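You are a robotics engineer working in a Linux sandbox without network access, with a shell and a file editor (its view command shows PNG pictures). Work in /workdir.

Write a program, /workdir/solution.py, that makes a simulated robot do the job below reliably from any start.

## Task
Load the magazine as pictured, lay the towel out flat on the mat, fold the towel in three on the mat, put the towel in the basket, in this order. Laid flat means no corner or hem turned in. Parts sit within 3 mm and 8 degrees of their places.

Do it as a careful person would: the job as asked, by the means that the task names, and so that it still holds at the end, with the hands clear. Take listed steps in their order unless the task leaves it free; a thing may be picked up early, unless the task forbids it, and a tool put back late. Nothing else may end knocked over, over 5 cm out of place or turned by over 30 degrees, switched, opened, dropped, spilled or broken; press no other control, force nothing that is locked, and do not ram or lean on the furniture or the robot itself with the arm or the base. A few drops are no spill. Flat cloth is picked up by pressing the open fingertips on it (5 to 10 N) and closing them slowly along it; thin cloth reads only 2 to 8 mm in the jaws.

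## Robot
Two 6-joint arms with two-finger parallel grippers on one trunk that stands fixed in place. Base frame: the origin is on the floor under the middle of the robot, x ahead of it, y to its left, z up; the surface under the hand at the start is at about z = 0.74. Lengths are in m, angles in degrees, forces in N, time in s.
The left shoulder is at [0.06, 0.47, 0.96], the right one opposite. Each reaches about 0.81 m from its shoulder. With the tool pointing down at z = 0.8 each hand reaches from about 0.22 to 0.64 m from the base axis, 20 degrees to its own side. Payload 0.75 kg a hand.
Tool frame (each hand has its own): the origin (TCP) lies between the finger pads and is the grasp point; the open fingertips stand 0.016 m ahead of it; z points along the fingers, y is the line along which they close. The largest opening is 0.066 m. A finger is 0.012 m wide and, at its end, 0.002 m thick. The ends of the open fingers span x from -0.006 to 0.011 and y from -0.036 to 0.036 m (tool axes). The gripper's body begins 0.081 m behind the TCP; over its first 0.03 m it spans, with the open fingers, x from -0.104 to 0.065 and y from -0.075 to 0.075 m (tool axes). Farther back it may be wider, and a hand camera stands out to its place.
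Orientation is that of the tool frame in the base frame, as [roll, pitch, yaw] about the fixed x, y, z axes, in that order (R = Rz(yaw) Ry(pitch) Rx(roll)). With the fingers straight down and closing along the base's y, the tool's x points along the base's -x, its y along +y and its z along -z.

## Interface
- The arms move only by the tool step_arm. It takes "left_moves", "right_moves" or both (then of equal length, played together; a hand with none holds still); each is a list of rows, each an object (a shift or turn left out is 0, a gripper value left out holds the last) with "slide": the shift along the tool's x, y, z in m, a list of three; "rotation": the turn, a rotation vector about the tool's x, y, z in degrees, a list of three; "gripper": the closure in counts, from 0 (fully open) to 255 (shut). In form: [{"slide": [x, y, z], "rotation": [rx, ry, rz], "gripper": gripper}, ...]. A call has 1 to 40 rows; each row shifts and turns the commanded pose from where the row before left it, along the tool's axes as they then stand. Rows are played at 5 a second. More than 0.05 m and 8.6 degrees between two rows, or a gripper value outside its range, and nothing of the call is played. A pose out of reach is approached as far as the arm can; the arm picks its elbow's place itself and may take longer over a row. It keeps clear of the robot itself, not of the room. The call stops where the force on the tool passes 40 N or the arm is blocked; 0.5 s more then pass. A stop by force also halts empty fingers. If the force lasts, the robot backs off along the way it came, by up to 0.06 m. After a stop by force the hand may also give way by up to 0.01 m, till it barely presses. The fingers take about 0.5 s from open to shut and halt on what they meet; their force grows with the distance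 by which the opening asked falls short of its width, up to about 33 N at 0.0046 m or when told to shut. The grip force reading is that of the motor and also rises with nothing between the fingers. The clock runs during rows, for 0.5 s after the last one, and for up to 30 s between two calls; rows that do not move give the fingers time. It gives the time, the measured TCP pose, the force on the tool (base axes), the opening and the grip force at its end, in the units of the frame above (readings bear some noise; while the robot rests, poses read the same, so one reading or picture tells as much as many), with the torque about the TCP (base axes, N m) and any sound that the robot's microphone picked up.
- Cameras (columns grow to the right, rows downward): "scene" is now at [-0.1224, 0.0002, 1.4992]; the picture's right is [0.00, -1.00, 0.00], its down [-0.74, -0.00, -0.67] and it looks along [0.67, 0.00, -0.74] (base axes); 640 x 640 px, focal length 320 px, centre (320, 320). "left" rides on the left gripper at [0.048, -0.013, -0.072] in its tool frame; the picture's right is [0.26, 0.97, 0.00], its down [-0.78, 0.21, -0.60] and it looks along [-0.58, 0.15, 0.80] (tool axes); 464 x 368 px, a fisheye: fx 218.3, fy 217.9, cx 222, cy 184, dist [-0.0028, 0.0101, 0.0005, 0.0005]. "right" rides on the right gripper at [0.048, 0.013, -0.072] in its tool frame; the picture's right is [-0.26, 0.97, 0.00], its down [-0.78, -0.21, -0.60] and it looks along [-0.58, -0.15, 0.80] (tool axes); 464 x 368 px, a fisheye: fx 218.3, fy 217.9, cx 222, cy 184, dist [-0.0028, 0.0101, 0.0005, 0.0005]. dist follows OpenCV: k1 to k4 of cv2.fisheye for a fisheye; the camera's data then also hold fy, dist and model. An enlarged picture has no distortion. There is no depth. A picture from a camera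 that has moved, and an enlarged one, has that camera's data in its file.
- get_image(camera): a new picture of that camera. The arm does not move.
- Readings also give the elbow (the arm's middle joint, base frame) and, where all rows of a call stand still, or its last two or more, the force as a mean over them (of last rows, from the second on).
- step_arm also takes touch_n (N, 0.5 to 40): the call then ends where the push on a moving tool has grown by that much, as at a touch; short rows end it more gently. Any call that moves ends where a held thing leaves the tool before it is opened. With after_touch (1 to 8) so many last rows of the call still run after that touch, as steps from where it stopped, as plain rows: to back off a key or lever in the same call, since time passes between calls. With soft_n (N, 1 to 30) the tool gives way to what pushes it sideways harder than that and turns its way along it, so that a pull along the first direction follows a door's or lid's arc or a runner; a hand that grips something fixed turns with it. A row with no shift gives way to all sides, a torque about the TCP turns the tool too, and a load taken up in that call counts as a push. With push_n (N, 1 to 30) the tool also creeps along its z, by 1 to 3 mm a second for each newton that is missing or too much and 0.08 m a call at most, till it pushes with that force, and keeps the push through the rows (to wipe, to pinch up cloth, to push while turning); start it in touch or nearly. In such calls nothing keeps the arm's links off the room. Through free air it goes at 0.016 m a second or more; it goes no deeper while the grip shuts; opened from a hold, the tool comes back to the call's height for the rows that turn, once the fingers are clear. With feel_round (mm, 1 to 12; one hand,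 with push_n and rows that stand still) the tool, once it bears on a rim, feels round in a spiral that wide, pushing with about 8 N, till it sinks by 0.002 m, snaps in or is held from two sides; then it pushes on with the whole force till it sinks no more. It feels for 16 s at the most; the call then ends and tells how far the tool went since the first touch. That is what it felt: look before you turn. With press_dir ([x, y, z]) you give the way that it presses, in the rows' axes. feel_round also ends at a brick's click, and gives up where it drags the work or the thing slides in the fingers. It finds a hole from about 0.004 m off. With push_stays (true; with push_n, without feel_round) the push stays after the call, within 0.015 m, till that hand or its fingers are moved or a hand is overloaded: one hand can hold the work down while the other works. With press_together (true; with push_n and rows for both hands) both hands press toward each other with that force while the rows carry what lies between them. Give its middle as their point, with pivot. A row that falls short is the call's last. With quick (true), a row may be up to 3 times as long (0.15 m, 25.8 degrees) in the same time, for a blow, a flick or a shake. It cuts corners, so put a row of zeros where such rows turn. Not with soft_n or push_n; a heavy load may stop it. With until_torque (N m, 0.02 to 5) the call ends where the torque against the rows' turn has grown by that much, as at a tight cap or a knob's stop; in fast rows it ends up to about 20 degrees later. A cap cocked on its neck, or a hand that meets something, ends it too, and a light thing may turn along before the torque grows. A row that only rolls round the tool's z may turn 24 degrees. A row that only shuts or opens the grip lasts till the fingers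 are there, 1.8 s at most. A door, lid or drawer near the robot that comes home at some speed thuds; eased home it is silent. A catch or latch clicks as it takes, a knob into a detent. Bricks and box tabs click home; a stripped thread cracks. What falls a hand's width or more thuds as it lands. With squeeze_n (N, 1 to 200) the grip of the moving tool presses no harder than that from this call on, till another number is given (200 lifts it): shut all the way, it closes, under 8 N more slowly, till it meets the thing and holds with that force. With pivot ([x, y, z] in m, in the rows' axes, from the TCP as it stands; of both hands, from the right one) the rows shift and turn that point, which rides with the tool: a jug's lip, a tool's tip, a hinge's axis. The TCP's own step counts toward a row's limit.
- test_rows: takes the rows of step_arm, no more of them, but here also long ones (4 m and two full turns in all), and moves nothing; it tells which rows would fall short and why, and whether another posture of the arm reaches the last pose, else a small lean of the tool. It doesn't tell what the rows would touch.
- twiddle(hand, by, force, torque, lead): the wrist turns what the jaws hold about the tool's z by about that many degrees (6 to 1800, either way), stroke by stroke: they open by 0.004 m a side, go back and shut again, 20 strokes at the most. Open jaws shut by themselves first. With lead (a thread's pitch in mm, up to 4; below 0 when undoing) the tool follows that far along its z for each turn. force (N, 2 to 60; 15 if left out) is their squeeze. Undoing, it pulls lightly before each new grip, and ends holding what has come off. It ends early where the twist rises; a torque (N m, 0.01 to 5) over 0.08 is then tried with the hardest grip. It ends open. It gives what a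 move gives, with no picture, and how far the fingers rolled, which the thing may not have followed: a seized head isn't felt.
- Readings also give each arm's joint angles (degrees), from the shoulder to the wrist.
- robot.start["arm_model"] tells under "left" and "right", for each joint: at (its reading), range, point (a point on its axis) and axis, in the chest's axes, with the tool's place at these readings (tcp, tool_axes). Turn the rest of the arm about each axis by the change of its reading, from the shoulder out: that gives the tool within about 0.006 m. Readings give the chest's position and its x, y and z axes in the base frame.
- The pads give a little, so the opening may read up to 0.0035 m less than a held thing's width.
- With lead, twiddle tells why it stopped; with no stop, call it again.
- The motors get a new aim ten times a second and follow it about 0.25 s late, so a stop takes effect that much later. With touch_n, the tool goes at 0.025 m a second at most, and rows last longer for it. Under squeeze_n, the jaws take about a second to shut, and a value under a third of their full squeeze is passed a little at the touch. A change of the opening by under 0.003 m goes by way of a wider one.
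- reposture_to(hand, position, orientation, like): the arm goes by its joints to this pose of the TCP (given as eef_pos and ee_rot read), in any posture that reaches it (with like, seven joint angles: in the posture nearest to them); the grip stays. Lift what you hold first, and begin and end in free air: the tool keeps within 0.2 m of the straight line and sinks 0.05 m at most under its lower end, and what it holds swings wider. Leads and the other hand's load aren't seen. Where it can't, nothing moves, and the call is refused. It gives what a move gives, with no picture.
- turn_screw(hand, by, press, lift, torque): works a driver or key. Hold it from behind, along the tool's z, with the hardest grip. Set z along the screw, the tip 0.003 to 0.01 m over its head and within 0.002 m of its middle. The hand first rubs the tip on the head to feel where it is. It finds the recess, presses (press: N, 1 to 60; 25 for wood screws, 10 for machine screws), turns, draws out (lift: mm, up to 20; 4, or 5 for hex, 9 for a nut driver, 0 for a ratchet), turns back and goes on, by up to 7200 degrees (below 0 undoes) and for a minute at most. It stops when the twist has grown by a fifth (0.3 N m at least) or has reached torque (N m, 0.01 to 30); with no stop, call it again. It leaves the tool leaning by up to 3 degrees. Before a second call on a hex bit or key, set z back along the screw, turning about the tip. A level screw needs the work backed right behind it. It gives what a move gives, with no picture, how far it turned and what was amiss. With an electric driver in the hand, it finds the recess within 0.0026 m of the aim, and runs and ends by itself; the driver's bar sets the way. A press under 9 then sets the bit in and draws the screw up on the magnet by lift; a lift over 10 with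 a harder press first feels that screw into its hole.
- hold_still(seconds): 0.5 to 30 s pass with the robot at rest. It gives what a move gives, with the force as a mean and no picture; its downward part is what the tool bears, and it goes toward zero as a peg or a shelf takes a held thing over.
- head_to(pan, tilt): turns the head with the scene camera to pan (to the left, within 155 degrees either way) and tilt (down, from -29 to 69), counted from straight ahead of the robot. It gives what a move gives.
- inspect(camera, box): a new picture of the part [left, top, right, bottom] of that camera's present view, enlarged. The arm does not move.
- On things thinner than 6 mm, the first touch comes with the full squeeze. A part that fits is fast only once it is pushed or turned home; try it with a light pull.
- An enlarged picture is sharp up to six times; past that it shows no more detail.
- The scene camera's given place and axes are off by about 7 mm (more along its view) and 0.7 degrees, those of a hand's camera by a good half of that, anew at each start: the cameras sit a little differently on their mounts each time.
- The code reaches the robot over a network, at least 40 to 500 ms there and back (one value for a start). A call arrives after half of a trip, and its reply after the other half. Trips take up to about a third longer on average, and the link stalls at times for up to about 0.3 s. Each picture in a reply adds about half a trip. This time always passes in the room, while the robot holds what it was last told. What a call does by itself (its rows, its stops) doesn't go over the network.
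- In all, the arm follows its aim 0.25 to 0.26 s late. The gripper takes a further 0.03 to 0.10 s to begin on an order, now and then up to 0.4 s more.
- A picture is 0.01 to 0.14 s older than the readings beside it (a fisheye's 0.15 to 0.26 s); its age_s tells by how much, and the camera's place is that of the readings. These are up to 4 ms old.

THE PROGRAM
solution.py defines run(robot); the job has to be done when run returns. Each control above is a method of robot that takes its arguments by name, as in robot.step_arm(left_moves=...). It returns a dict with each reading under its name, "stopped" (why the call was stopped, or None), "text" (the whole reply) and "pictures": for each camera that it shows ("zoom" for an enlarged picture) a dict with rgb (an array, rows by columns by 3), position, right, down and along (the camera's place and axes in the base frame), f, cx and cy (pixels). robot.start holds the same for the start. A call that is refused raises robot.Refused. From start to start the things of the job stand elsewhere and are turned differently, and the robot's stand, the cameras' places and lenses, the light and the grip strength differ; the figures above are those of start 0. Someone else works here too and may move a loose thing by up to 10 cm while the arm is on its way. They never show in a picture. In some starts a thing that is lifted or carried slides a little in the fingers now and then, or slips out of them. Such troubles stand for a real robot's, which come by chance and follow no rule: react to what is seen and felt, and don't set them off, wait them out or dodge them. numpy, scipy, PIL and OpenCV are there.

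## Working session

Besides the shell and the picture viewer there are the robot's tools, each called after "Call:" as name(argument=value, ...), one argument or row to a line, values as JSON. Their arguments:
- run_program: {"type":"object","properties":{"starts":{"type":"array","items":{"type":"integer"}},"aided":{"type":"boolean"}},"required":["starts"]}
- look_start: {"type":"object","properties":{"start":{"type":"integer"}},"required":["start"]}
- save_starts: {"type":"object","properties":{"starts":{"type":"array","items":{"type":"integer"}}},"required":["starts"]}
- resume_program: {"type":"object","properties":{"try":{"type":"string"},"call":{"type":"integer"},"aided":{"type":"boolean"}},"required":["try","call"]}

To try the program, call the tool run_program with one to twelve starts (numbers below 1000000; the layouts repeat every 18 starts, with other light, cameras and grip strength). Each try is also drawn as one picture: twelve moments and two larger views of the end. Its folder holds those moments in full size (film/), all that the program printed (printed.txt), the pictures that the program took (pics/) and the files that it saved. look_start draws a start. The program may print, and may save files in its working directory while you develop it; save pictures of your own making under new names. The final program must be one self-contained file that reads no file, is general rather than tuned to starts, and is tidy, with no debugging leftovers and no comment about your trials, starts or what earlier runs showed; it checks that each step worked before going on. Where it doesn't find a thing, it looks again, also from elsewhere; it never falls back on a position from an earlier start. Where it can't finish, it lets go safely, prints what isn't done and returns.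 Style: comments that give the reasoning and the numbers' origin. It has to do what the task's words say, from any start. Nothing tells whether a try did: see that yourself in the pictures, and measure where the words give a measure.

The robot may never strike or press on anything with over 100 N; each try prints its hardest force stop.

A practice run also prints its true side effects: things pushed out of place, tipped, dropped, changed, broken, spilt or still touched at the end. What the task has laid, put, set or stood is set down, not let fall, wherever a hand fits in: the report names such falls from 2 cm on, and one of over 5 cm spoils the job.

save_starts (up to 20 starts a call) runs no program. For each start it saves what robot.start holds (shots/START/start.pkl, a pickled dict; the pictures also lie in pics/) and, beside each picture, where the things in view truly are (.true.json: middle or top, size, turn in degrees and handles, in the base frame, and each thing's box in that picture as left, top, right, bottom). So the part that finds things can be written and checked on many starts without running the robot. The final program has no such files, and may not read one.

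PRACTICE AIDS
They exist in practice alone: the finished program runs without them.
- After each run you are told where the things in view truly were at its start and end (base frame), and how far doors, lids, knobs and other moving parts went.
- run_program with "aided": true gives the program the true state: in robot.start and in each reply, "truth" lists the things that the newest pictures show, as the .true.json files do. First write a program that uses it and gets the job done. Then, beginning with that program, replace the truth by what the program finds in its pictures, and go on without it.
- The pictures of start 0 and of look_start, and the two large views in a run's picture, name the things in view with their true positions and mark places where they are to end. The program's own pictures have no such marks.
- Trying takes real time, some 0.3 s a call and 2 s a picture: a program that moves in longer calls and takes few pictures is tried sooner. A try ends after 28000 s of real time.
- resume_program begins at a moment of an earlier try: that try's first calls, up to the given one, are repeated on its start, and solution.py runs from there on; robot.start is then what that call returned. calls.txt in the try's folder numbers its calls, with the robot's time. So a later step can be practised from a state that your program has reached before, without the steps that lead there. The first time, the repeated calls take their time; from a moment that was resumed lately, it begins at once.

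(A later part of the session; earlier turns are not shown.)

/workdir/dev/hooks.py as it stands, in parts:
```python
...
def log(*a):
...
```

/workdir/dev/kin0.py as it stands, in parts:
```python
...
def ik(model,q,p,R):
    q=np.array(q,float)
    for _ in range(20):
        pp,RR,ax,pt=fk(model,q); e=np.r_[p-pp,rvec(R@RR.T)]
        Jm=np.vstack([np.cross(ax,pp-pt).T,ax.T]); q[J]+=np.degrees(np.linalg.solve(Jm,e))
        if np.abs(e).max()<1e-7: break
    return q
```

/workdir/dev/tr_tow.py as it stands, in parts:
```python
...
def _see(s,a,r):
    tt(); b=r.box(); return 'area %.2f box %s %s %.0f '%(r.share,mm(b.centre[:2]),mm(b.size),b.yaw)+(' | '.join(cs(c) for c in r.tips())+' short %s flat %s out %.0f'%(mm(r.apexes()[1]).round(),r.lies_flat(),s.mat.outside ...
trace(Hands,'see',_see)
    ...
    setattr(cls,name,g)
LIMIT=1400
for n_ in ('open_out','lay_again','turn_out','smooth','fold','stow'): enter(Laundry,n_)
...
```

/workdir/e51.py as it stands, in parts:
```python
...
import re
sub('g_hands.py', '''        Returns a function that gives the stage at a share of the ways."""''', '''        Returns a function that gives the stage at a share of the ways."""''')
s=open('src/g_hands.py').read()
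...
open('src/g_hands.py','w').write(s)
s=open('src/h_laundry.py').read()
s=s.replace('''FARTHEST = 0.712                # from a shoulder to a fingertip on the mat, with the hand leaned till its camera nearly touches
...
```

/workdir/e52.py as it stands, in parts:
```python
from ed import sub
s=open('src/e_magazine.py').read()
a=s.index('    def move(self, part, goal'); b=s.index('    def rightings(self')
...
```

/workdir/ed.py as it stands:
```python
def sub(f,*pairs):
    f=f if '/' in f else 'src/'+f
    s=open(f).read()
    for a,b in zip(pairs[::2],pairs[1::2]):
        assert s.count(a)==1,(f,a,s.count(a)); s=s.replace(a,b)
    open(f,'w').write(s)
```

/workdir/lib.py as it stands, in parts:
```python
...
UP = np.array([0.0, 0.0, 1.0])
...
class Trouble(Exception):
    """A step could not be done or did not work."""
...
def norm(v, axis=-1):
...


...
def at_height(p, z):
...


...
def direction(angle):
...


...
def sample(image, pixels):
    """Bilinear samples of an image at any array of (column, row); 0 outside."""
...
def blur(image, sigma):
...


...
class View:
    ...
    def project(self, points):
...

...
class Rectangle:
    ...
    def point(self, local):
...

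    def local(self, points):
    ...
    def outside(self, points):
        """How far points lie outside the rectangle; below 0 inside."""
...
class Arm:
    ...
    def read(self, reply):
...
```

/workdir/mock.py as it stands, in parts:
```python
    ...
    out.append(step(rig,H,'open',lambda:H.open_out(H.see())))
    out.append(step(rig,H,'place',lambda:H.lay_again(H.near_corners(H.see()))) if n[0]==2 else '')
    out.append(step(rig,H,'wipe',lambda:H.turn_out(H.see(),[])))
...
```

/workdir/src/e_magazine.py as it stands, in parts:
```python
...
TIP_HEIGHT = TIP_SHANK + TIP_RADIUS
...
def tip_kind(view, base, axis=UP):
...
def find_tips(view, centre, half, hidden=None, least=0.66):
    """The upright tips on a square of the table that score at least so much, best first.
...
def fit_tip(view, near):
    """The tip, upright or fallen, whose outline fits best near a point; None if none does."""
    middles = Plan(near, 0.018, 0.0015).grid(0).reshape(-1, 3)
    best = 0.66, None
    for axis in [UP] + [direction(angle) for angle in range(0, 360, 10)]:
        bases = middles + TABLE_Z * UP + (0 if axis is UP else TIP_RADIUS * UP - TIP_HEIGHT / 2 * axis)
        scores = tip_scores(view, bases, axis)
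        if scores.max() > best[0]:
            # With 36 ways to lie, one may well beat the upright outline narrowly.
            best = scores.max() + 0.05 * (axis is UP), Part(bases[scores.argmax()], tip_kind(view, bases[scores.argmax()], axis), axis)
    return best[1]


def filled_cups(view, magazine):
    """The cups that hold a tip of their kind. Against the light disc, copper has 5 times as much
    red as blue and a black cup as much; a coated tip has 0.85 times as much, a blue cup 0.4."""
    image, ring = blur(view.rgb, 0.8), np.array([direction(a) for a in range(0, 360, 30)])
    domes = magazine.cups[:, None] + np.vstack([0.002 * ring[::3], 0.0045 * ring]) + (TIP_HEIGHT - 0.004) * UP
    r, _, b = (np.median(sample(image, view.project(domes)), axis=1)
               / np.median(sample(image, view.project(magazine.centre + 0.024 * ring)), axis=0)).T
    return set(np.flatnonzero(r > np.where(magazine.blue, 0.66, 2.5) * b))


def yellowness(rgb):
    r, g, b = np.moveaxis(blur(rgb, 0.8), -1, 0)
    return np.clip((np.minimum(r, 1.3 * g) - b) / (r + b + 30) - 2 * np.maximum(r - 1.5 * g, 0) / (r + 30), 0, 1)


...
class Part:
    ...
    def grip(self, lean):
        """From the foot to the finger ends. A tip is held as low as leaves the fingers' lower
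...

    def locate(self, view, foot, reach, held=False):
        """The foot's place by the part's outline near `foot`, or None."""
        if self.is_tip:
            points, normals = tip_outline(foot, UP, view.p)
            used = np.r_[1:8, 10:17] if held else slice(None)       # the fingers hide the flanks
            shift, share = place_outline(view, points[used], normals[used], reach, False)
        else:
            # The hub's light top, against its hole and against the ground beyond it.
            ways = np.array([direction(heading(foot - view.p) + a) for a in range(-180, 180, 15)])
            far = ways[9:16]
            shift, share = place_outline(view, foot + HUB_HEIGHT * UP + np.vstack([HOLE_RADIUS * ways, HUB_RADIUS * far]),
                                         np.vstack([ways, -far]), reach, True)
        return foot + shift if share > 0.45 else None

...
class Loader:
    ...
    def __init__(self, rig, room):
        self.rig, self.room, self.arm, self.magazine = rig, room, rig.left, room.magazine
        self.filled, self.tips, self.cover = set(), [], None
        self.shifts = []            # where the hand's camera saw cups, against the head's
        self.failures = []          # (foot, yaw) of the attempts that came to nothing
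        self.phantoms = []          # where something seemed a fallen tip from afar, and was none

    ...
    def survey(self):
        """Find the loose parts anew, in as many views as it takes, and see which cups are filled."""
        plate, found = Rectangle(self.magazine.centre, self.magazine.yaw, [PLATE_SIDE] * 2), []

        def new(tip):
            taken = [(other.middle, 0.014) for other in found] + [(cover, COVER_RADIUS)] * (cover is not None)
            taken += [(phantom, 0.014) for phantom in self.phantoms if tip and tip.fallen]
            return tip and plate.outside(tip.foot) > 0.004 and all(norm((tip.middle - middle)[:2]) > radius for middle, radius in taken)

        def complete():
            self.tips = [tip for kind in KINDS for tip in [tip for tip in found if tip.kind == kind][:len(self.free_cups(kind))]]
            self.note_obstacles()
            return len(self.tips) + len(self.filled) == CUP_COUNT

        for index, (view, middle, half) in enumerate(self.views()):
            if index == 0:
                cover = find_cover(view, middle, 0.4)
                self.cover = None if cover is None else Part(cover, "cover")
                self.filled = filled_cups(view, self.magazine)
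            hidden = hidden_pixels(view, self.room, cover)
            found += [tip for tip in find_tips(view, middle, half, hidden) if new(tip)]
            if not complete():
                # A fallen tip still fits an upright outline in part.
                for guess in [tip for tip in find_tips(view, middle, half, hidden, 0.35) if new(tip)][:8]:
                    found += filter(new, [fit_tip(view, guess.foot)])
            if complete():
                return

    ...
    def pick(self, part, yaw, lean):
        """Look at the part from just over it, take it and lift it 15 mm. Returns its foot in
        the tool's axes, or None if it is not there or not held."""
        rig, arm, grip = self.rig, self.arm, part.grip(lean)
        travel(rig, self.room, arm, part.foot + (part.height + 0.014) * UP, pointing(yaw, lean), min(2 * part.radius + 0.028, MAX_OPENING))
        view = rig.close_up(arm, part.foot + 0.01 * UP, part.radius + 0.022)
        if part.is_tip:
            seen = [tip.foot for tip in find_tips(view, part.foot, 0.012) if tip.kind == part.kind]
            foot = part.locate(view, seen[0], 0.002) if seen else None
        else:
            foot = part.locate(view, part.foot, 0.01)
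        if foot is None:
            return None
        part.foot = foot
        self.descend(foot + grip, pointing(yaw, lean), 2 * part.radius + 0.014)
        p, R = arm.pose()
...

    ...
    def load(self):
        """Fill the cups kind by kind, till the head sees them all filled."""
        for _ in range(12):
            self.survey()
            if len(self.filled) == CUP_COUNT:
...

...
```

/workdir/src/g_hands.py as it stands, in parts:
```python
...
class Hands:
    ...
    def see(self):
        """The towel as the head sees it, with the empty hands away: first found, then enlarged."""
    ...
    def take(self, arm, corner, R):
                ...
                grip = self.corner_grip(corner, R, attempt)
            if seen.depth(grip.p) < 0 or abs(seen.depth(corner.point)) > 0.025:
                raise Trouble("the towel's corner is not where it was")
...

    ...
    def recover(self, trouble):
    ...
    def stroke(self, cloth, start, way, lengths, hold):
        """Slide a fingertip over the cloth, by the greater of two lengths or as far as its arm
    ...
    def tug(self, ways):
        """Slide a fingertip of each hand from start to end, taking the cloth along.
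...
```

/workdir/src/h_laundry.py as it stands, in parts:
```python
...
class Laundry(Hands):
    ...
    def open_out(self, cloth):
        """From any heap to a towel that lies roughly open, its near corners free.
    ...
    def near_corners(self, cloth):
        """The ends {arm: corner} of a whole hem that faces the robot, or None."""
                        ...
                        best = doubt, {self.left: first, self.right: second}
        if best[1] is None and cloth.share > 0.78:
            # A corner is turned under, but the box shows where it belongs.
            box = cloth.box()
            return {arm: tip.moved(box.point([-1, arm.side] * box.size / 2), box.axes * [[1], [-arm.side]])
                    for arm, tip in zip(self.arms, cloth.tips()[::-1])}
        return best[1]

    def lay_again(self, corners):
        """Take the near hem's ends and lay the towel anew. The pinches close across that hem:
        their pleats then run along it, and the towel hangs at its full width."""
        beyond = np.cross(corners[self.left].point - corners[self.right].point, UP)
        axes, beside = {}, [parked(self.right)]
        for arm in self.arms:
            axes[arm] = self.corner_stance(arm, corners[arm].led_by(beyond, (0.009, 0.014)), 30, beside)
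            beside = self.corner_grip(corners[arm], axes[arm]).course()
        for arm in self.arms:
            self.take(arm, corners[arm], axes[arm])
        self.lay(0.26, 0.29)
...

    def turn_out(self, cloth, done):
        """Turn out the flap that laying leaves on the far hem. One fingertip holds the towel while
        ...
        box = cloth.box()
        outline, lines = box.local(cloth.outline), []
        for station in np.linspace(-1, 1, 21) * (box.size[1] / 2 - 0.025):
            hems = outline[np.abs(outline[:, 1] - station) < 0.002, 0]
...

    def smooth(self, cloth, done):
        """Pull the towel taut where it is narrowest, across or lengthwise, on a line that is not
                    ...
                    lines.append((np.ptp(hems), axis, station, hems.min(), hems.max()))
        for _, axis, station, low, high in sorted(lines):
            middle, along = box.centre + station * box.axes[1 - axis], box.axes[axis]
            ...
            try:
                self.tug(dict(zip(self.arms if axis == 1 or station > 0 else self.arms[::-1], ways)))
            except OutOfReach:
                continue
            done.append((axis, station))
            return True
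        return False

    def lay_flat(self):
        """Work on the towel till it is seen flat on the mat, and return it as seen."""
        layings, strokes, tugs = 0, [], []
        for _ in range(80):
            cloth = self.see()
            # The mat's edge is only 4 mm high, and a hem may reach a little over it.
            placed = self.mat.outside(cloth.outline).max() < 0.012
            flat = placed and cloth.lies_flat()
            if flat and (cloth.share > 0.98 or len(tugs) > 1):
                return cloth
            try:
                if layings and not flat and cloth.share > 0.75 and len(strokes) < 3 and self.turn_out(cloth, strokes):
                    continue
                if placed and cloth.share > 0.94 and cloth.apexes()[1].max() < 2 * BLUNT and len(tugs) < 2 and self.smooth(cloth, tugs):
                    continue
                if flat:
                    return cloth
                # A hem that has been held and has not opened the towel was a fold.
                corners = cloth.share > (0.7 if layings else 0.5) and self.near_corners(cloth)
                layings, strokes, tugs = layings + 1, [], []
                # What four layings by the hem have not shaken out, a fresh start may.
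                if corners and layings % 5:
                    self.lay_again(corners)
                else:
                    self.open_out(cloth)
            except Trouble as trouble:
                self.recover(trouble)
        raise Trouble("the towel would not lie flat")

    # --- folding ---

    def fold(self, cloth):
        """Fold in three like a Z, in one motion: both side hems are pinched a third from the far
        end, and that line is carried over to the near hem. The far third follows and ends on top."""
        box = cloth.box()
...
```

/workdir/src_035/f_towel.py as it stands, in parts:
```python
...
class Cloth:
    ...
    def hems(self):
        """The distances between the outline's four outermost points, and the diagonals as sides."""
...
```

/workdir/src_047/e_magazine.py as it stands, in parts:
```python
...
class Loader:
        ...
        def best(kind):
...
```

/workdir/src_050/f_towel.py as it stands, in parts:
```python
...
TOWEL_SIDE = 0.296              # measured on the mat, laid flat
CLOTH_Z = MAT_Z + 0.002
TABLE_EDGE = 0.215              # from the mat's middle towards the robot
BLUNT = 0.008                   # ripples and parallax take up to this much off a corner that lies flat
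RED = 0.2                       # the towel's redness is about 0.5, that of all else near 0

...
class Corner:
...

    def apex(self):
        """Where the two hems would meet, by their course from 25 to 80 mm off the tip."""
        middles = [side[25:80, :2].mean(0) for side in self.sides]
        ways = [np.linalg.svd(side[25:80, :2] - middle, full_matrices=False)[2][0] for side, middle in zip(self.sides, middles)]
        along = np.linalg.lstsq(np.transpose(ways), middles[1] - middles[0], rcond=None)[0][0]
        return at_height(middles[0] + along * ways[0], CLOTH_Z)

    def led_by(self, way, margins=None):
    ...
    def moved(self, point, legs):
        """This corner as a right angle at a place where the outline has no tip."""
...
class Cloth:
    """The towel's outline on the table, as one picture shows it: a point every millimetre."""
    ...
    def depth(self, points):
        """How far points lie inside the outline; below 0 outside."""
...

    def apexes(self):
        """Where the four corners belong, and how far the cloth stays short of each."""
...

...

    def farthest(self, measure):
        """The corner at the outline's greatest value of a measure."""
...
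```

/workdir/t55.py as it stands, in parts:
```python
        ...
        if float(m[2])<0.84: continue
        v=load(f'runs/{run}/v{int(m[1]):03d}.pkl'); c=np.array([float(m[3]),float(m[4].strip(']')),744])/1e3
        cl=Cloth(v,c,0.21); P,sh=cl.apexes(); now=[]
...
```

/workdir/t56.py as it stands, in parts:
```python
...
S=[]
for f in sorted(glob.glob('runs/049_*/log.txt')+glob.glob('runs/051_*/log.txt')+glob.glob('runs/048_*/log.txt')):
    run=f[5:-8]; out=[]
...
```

```bash
cd /workdir && cp -r src src_051 && cat > e53.py <<'EOF'
from ed import sub
# magazine
s=open('src/e_magazine.py').read()
a=s.index('def filled_cups'); b=s.index('def yellowness')
s=s[:a]+'''def cup_tints(view, magazine):
    """Red against blue where each cup's tip would show, with the light disc as 1. A coated tip
    raises a blue cup's 0.2 to 0.55 by 0.23 or more, a copper one a black cup's 1 by 2 or more."""
    image, ring = blur(view.rgb, 0.8), np.array([direction(a) for a in range(0, 360, 30)])
    domes = magazine.cups[:, None] + np.vstack([0.002 * ring[::3], 0.0045 * ring]) + (TIP_HEIGHT - 0.004) * UP
    r, _, b = (np.median(sample(image, view.project(domes)), axis=1)
               / np.median(sample(image, view.project(magazine.centre + 0.024 * ring)), axis=0)).T
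    return r / b


'''+s[b:]
open('src/e_magazine.py','w').write(s)
sub('e_magazine.py','''                self.filled = filled_cups(view, self.magazine)
''','''                tints, blue = cup_tints(view, self.magazine), self.magazine.blue
                if self.empty is None:
                    self.empty = np.minimum(tints, np.where(blue, 0.55, 1.2))
                self.filled = set(np.flatnonzero(tints > self.empty + np.where(blue, 0.12, 1)))
''','''        self.shifts = []            # where''','''        self.empty = None           # the tints of the empty cups in this light
        self.shifts = []            # where''',
'''    def locate(self, view, foot, reach, held=False):
        """The foot's place by the part's outline near `foot`, or None."""''','''    def locate(self, view, foot, reach, held=False, least=0.45):
        """The foot's place by the part's outline near `foot`; None unless so much of that is found."""''',
'''        return foot + shift if share > 0.45 else None''','''        return foot + shift if share > least else None''',
'''        if part.is_tip:
            seen = [tip.foot for tip in find_tips(view, part.foot, 0.012) if tip.kind == part.kind]
            foot = part.locate(view, seen[0], 0.002) if seen else None
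        else:
            foot = part.locate(view, part.foot, 0.01)
        if foot is None:
            return None
''','''        # Other things fit up to 45 % of a tip's outline. A grey tip in the hand's shadow may show
        # little more, so less will do each time that the head has seen it there again.
        again = sum(norm(part.foot - other) < 0.01 for other, _ in self.failures[:-1])
        foot = part.locate(view, part.foot, 0.011, least=max(0.56 - 0.06 * again, 0.35) if part.is_tip else 0.45)
        if foot is None or part.is_tip and tip_kind(view, foot) != part.kind:
            return None
''','''        for _ in range(12):
            self.survey()''','''        for _ in range(20):
            self.survey()''')
# seeing the towel
sub('f_towel.py','''BLUNT = 0.008                   # ripples and parallax take up to this much off a corner that lies flat
''','''BLUNT = 0.0105, 112             # ripples and parallax leave a flat corner up to this short, and this wide in degrees
''','''    def apex(self):
        """Where the two hems would meet, by their course from 25 to 80 mm off the tip."""
''','''    def bluntness(self):
        """Over 1 if the corner is turned in. Then its tip is wide, or stays short of where the
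        two hems would meet by their course from 25 to 80 mm off it."""
''','''        return at_height(middles[0] + along * ways[0], CLOTH_Z)
''','''        short = norm(np.vstack(self.sides)[:, :2] - middles[0] - along * ways[0]).min()
        return max(short / BLUNT[0], (self.angle - 90) / (BLUNT[1] - 90))
''')
s=open('src/f_towel.py').read()
a=s.index('    def apexes'); b=s.index('    def farthest')
s=s[:a]+'''    def spans(self, axis, stations):
        """Where lines along an axis of the box enter and leave the towel, as (station, low, high)."""
        outline = self.box().local(self.outline)
        cuts = [(station, outline[np.abs(outline[:, 1 - axis] - station) < 0.002, axis]) for station in stations]
        return [(station, hems.min(), hems.max()) for station, hems in cuts if len(hems)]

    def lies_flat(self, lenience=1.0):
        """Whether all of the towel shows. A turned hem takes 3 % of the area for each centimetre;
        a turned corner hardly any, but it leaves a blunt tip."""
        tips = self.tips()
        sides = norm(np.diff([tip.point for tip in tips + tips[:1]], axis=0))
        return self.share > 0.955 and sides.min() > TOWEL_SIDE - 0.022 * lenience and max(tip.bluntness() for tip in tips) < lenience

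    def only_far_hem_turned(self, lenience=1.0):
        """Whether the near corners are whole, the near half has its full width, and no more is
        missing than a flap of 5 cm."""
        if self.share < 0.83:
            return False
        widths = [high - low for _, low, high in self.spans(1, np.linspace(-0.11, 0.03, 8))]
        return min(widths) > TOWEL_SIDE - 0.02 and max(tip.bluntness() for tip in self.tips()[2:]) < lenience

'''+s[b:]
open('src/f_towel.py','w').write(s)
sub('g_hands.py','''            if seen.depth(grip.p) < 0 or abs(seen.depth(corner.point)) > 0.025:''','''            if seen.depth(grip.p) < -0.005 or abs(seen.depth(corner.point)) > (0.025 if corner.pointed else 0.04):''')
s=open('src/h_laundry.py').read()
a=s.index('        if best[1] is None and cloth.share > 0.78:'); b=s.index('    def lay_again')
s=s[:a]+'''        return best[1]

    def near_tips(self, cloth):
        """The near corners {arm: corner} of a towel that lies nearly open. One that is turned in
        is taken where the outline next to it would have it."""
        box, corners = cloth.box(), dict(zip(self.arms, cloth.tips()[::-1]))
        for arm, tip in corners.items():
            if abs(tip.angle - 90) > 22:
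                legs = box.axes * [[1], [-arm.side]]
                nearby = (np.vstack([side[:80] for side in tip.sides]) - tip.point) @ legs.T
                tip.moved(tip.point + nearby.min(0) @ legs, legs)
        return corners

'''+s[b:]
a=s.index('        box = cloth.box()\n        outline, lines = box.local(cloth.outline), []\n        for station in np.linspace(-1, 1, 21)'); b=s.index('    def smooth')
s=s[:a]+'''        box = cloth.box()
        lines = [(far - near + 0.1 * abs(station), station, near, far)
                 for station, near, far in cloth.spans(0, np.linspace(-1, 1, 21) * (box.size[1] / 2 - 0.025))
                 if 0.012 < TOWEL_SIDE - (far - near) < 0.09 and all(abs(s - station) > 0.03 for s in done)]
        for _, station, near, far in sorted(lines):
            # The raised fold hides about 8 mm of the flap's width; the stroke begins 2 cm before its edge.
            flap = max(TOWEL_SIDE - (far - near), 0.022) + 0.008
            done.append(station)
            if self.stroke(cloth, box.point([far - flap - 0.02, station]), box.axes[0], (0.02 + 1.3 * flap, 0.012 + 2 * flap),
                           box.point([near + 0.025, station])):
                return True
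            done.pop()
        return False

'''+s[b:]
a=s.index('        outline, lines = box.local(cloth.outline), []\n        for axis in (0, 1):'); b=s.index('        for _, axis, station, low, high in sorted(lines):')
s=s[:a]+'''        lines = [(high - low, axis, station, low, high) for axis in (0, 1)
                 for station, low, high in cloth.spans(axis, np.linspace(-1, 1, 13) * (box.size[1 - axis] / 2 - 0.018))
                 if TOWEL_SIDE - (high - low) > 0.008 and all(a != axis or abs(s - station) > 0.03 for a, s in done)]
'''+s[b:]
a=s.index('    def lay_flat'); b=s.index('    # --- folding ---')
s=s[:a]+'''    def lay_flat(self):
        """Work on the towel till it is seen flat on the mat, and return it as seen."""
        layings, strokes, tugs = 0, [], []
        while layings < 24:
            cloth = self.see()
            # Each pinch leaves a slight curl, so after many layings a tip may stay some millimetres shorter.
            lenience = np.interp(layings, [5, 10], [1, 1.4])
            # The mat's edge is only 4 mm high, and a hem may reach a little over it.
            placed = self.mat.outside(cloth.outline).max() < 0.012
            flat = placed and cloth.lies_flat(lenience)
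            if flat and (cloth.share > 0.98 or len(tugs) > 1):
                return cloth
            try:
                if layings and cloth.only_far_hem_turned(lenience):
                    if not flat and len(strokes) < 3 and self.turn_out(cloth, strokes):
                        continue
                    if (placed and cloth.share > 0.94 and max(tip.bluntness() for tip in cloth.tips()) < 1.2 * lenience
                            and len(tugs) < 2 and self.smooth(cloth, tugs)):
                        continue
                if flat:
                    return cloth
                # A hem that has been held and has not opened the towel was a fold.
                corners = self.near_tips(cloth) if cloth.share > 0.78 else cloth.share > (0.62 if layings else 0.5) and self.near_corners(cloth)
                layings, strokes, tugs = layings + 1, [], []
                # What five layings by the hem have not shaken out, a fresh start may.
                if corners and layings % 6:
                    self.lay_again(corners)
                else:
                    self.open_out(cloth)
            except Trouble as trouble:
                self.recover(trouble)
        raise Trouble("the towel would not lie flat")

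'''+s[b:]
open('src/h_laundry.py','w').write(s)
sub('h_laundry.py','''            try:
                self.tug(dict(zip(self.arms if axis == 1 or station > 0 else self.arms[::-1], ways)))
            except OutOfReach:
                continue
            done.append((axis, station))
            return True
''','''            done.append((axis, station))
            try:
                self.tug(dict(zip(self.arms if axis == 1 or station > 0 else self.arms[::-1], ways)))
                return True
            except OutOfReach:
                done.pop()
''')
EOF
python3 e53.py && sed -i "s/' short %s flat %s out %.0f'%(mm(r.apexes()\[1\]).round(),r.lies_flat(),/' blunt %s clean %s flat %s out %.0f'%(np.round([c.bluntness() for c in r.tips()],1),r.only_far_hem_turned(),r.lies_flat(),/; s/^LIMIT=1400/LIMIT=1700/" dev/tr_tow.py && ./mkwhole.sh && cat > t57.py <<'EOF'
from dv import *
import re
for f in sorted(glob.glob('runs/049_*/log.txt')+glob.glob('runs/051_*/log.txt')):
    run=f[5:-8]; out=[]; t=open(f).read()
    for m in re.finditer(r'v(\d+)\] see area (\S+) box \[\s*(\S+)\s+(\S+)\s*\].*',t):
        if float(m[2])<0.78: continue
        v=load(f'runs/{run}/v{int(m[1]):03d}.pkl'); c=np.array([float(m[3]),float(m[4].strip(']')),744])/1e3
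        cl=Cloth(v,c,0.21); T=cl.tips(); w=min(h-l for _,l,h in cl.spans(1,np.linspace(-0.11,0.03,8)))
        prev=re.findall(r'STEP (\w+)',t[:m.start()])[-1][0]
        out.append('%s%s:%.0f%s%s'%(prev.upper() if prev in 'ol' else prev,m[1],cl.share*100,'C' if cl.only_far_hem_turned() else '(w%.0f b%.1f)'%(w*1e3,max(x.bluntness() for x in T[2:])),'F' if cl.lies_flat() else '[b%.1f s%.0f]'%(max(x.bluntness() for x in T),1e3*norm(np.diff([x.point for x in T+T[:1]],axis=0)).min())*int(cl.share>0.955))+'*'*('flat True' in m[0]))
    print(run,' '.join(out))
EOF
python3 t57.py
```

```text
undefined STATE 2510
049_start20 O99:81(w283 b1.1) t101:87(w283 b1.3) t103:83(w275 b1.1) t105:83(w272 b1.2) L109:79(w274 b0.3) O122:82(w283 b0.4) L129:83C O145:85C t147:87(w273 b0.8) t149:91C t151:89C
049_start22 O87:88C t89:95C i91:94C s93:96C[b1.2 s282] s95:96C[b1.2 s283] L100:89C t102:85C t104:83(w280 b0.2) L109:85C t111:84C L116:89C t118:99CF* O149:88C t151:97CF* s153:97CF* s155:98CF*
049_start26 O79:88C t81:87C t83:98C[b0.4 s274] s85:99CF*
049_start27 O72:86(w288 b1.5) t74:97(w287 b1.3)[b1.3 s275] i76:96(w290 b2.8)[b2.8 s272] t78:97(w290 b1.3)[b1.3 s279] s80:97(w291 b1.5)[b1.5 s273] s82:97(w289 b1.5)[b1.5 s276] L88:90C t90:99CF*
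049_start30 O71:88C t73:90C L78:89C L85:89C t87:92C L92:88C t94:92C L99:89C t101:92C L106:88C t108:92C L113:89C t115:99CF*
049_start32 O92:90C t94:95C t96:99CF*
051_start14 O103:87(w285 b3.3) t105:91(w286 b3.3) t107:91(w286 b3.3) t109:97(w286 b3.3)[b3.3 s275] L113:91(w274 b3.4) t115:92(w287 b3.3) t117:94(w280 b3.3) L120:94(w280 b3.3) t122:89(w270 b3.4) t124:85(w262 b3.4) t126:84(w260 b3.4) O137:89C t139:98C[b1.1 s272] s141:98C[b1.1 s280] s143:99CF*
051_start16 O88:79(w282 b1.4) t92:84(w275 b1.8) t94:86(w277 b1.5) L98:84(w278 b1.4) t100:85(w275 b1.3) L103:85(w275 b1.3) O125:84(w264 b2.0) t127:83(w269 b2.0) t129:90(w270 b1.9) t131:92(w272 b1.9) L135:88(w274 b1.9) t137:90(w271 b1.9) t139:91(w275 b1.8) L143:89(w272 b1.9) t145:90(w272 b1.9)
051_start18 O70:90C t72:100CF*
051_start38 O103:89(w263 b0.0) t105:88(w261 b0.1) t107:87(w264 b0.4) t109:87(w263 b0.2) O121:85(w284 b1.3) t123:79(w270 b1.2) t125:78(w272 b1.2) t127:87(w271 b1.2) L132:89C t134:93C t136:98C[b1.3 s267]
051_start40 O112:84C t114:89C t116:97C[b1.2 s269] t118:97C[b1.3 s267] s120:98C[b1.3 s276] s122:98C[b1.3 s275] L127:88(w294 b1.6) t129:88(w290 b1.5) t131:98(w291 b1.3)[b1.3 s276] s133:98(w291 b1.3)[b1.3 s276] L138:84C t140:84C t142:78(w271 b0.2) t144:78(w271 b0.2) t146:84(w262 b0.1) O157:98CF s159:98CF*
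051_start48 O71:90C t73:94C L78:88C t80:93C L85:90C t87:101CF*
```

```bash
cd /workdir && python3 - <<'EOF'
from ed import sub
sub('e_magazine.py','part.locate(view, part.foot, 0.011, least','part.locate(view, part.foot, 0.012, least')
EOF
sed -i 's/H.lay_again(H.near_corners(H.see()))/H.lay_again(H.near_tips(H.see()))/' mock.py; ./mkwhole.sh; ./mk.sh 500 | sed 's/open.*stow [0-9/]*//' | grep -v '\[\]$'
```

```text
undefined STATE 2510
12 [ 0.57  -0.075] [-0.028  0.022]  ['no turn -0.12']
```

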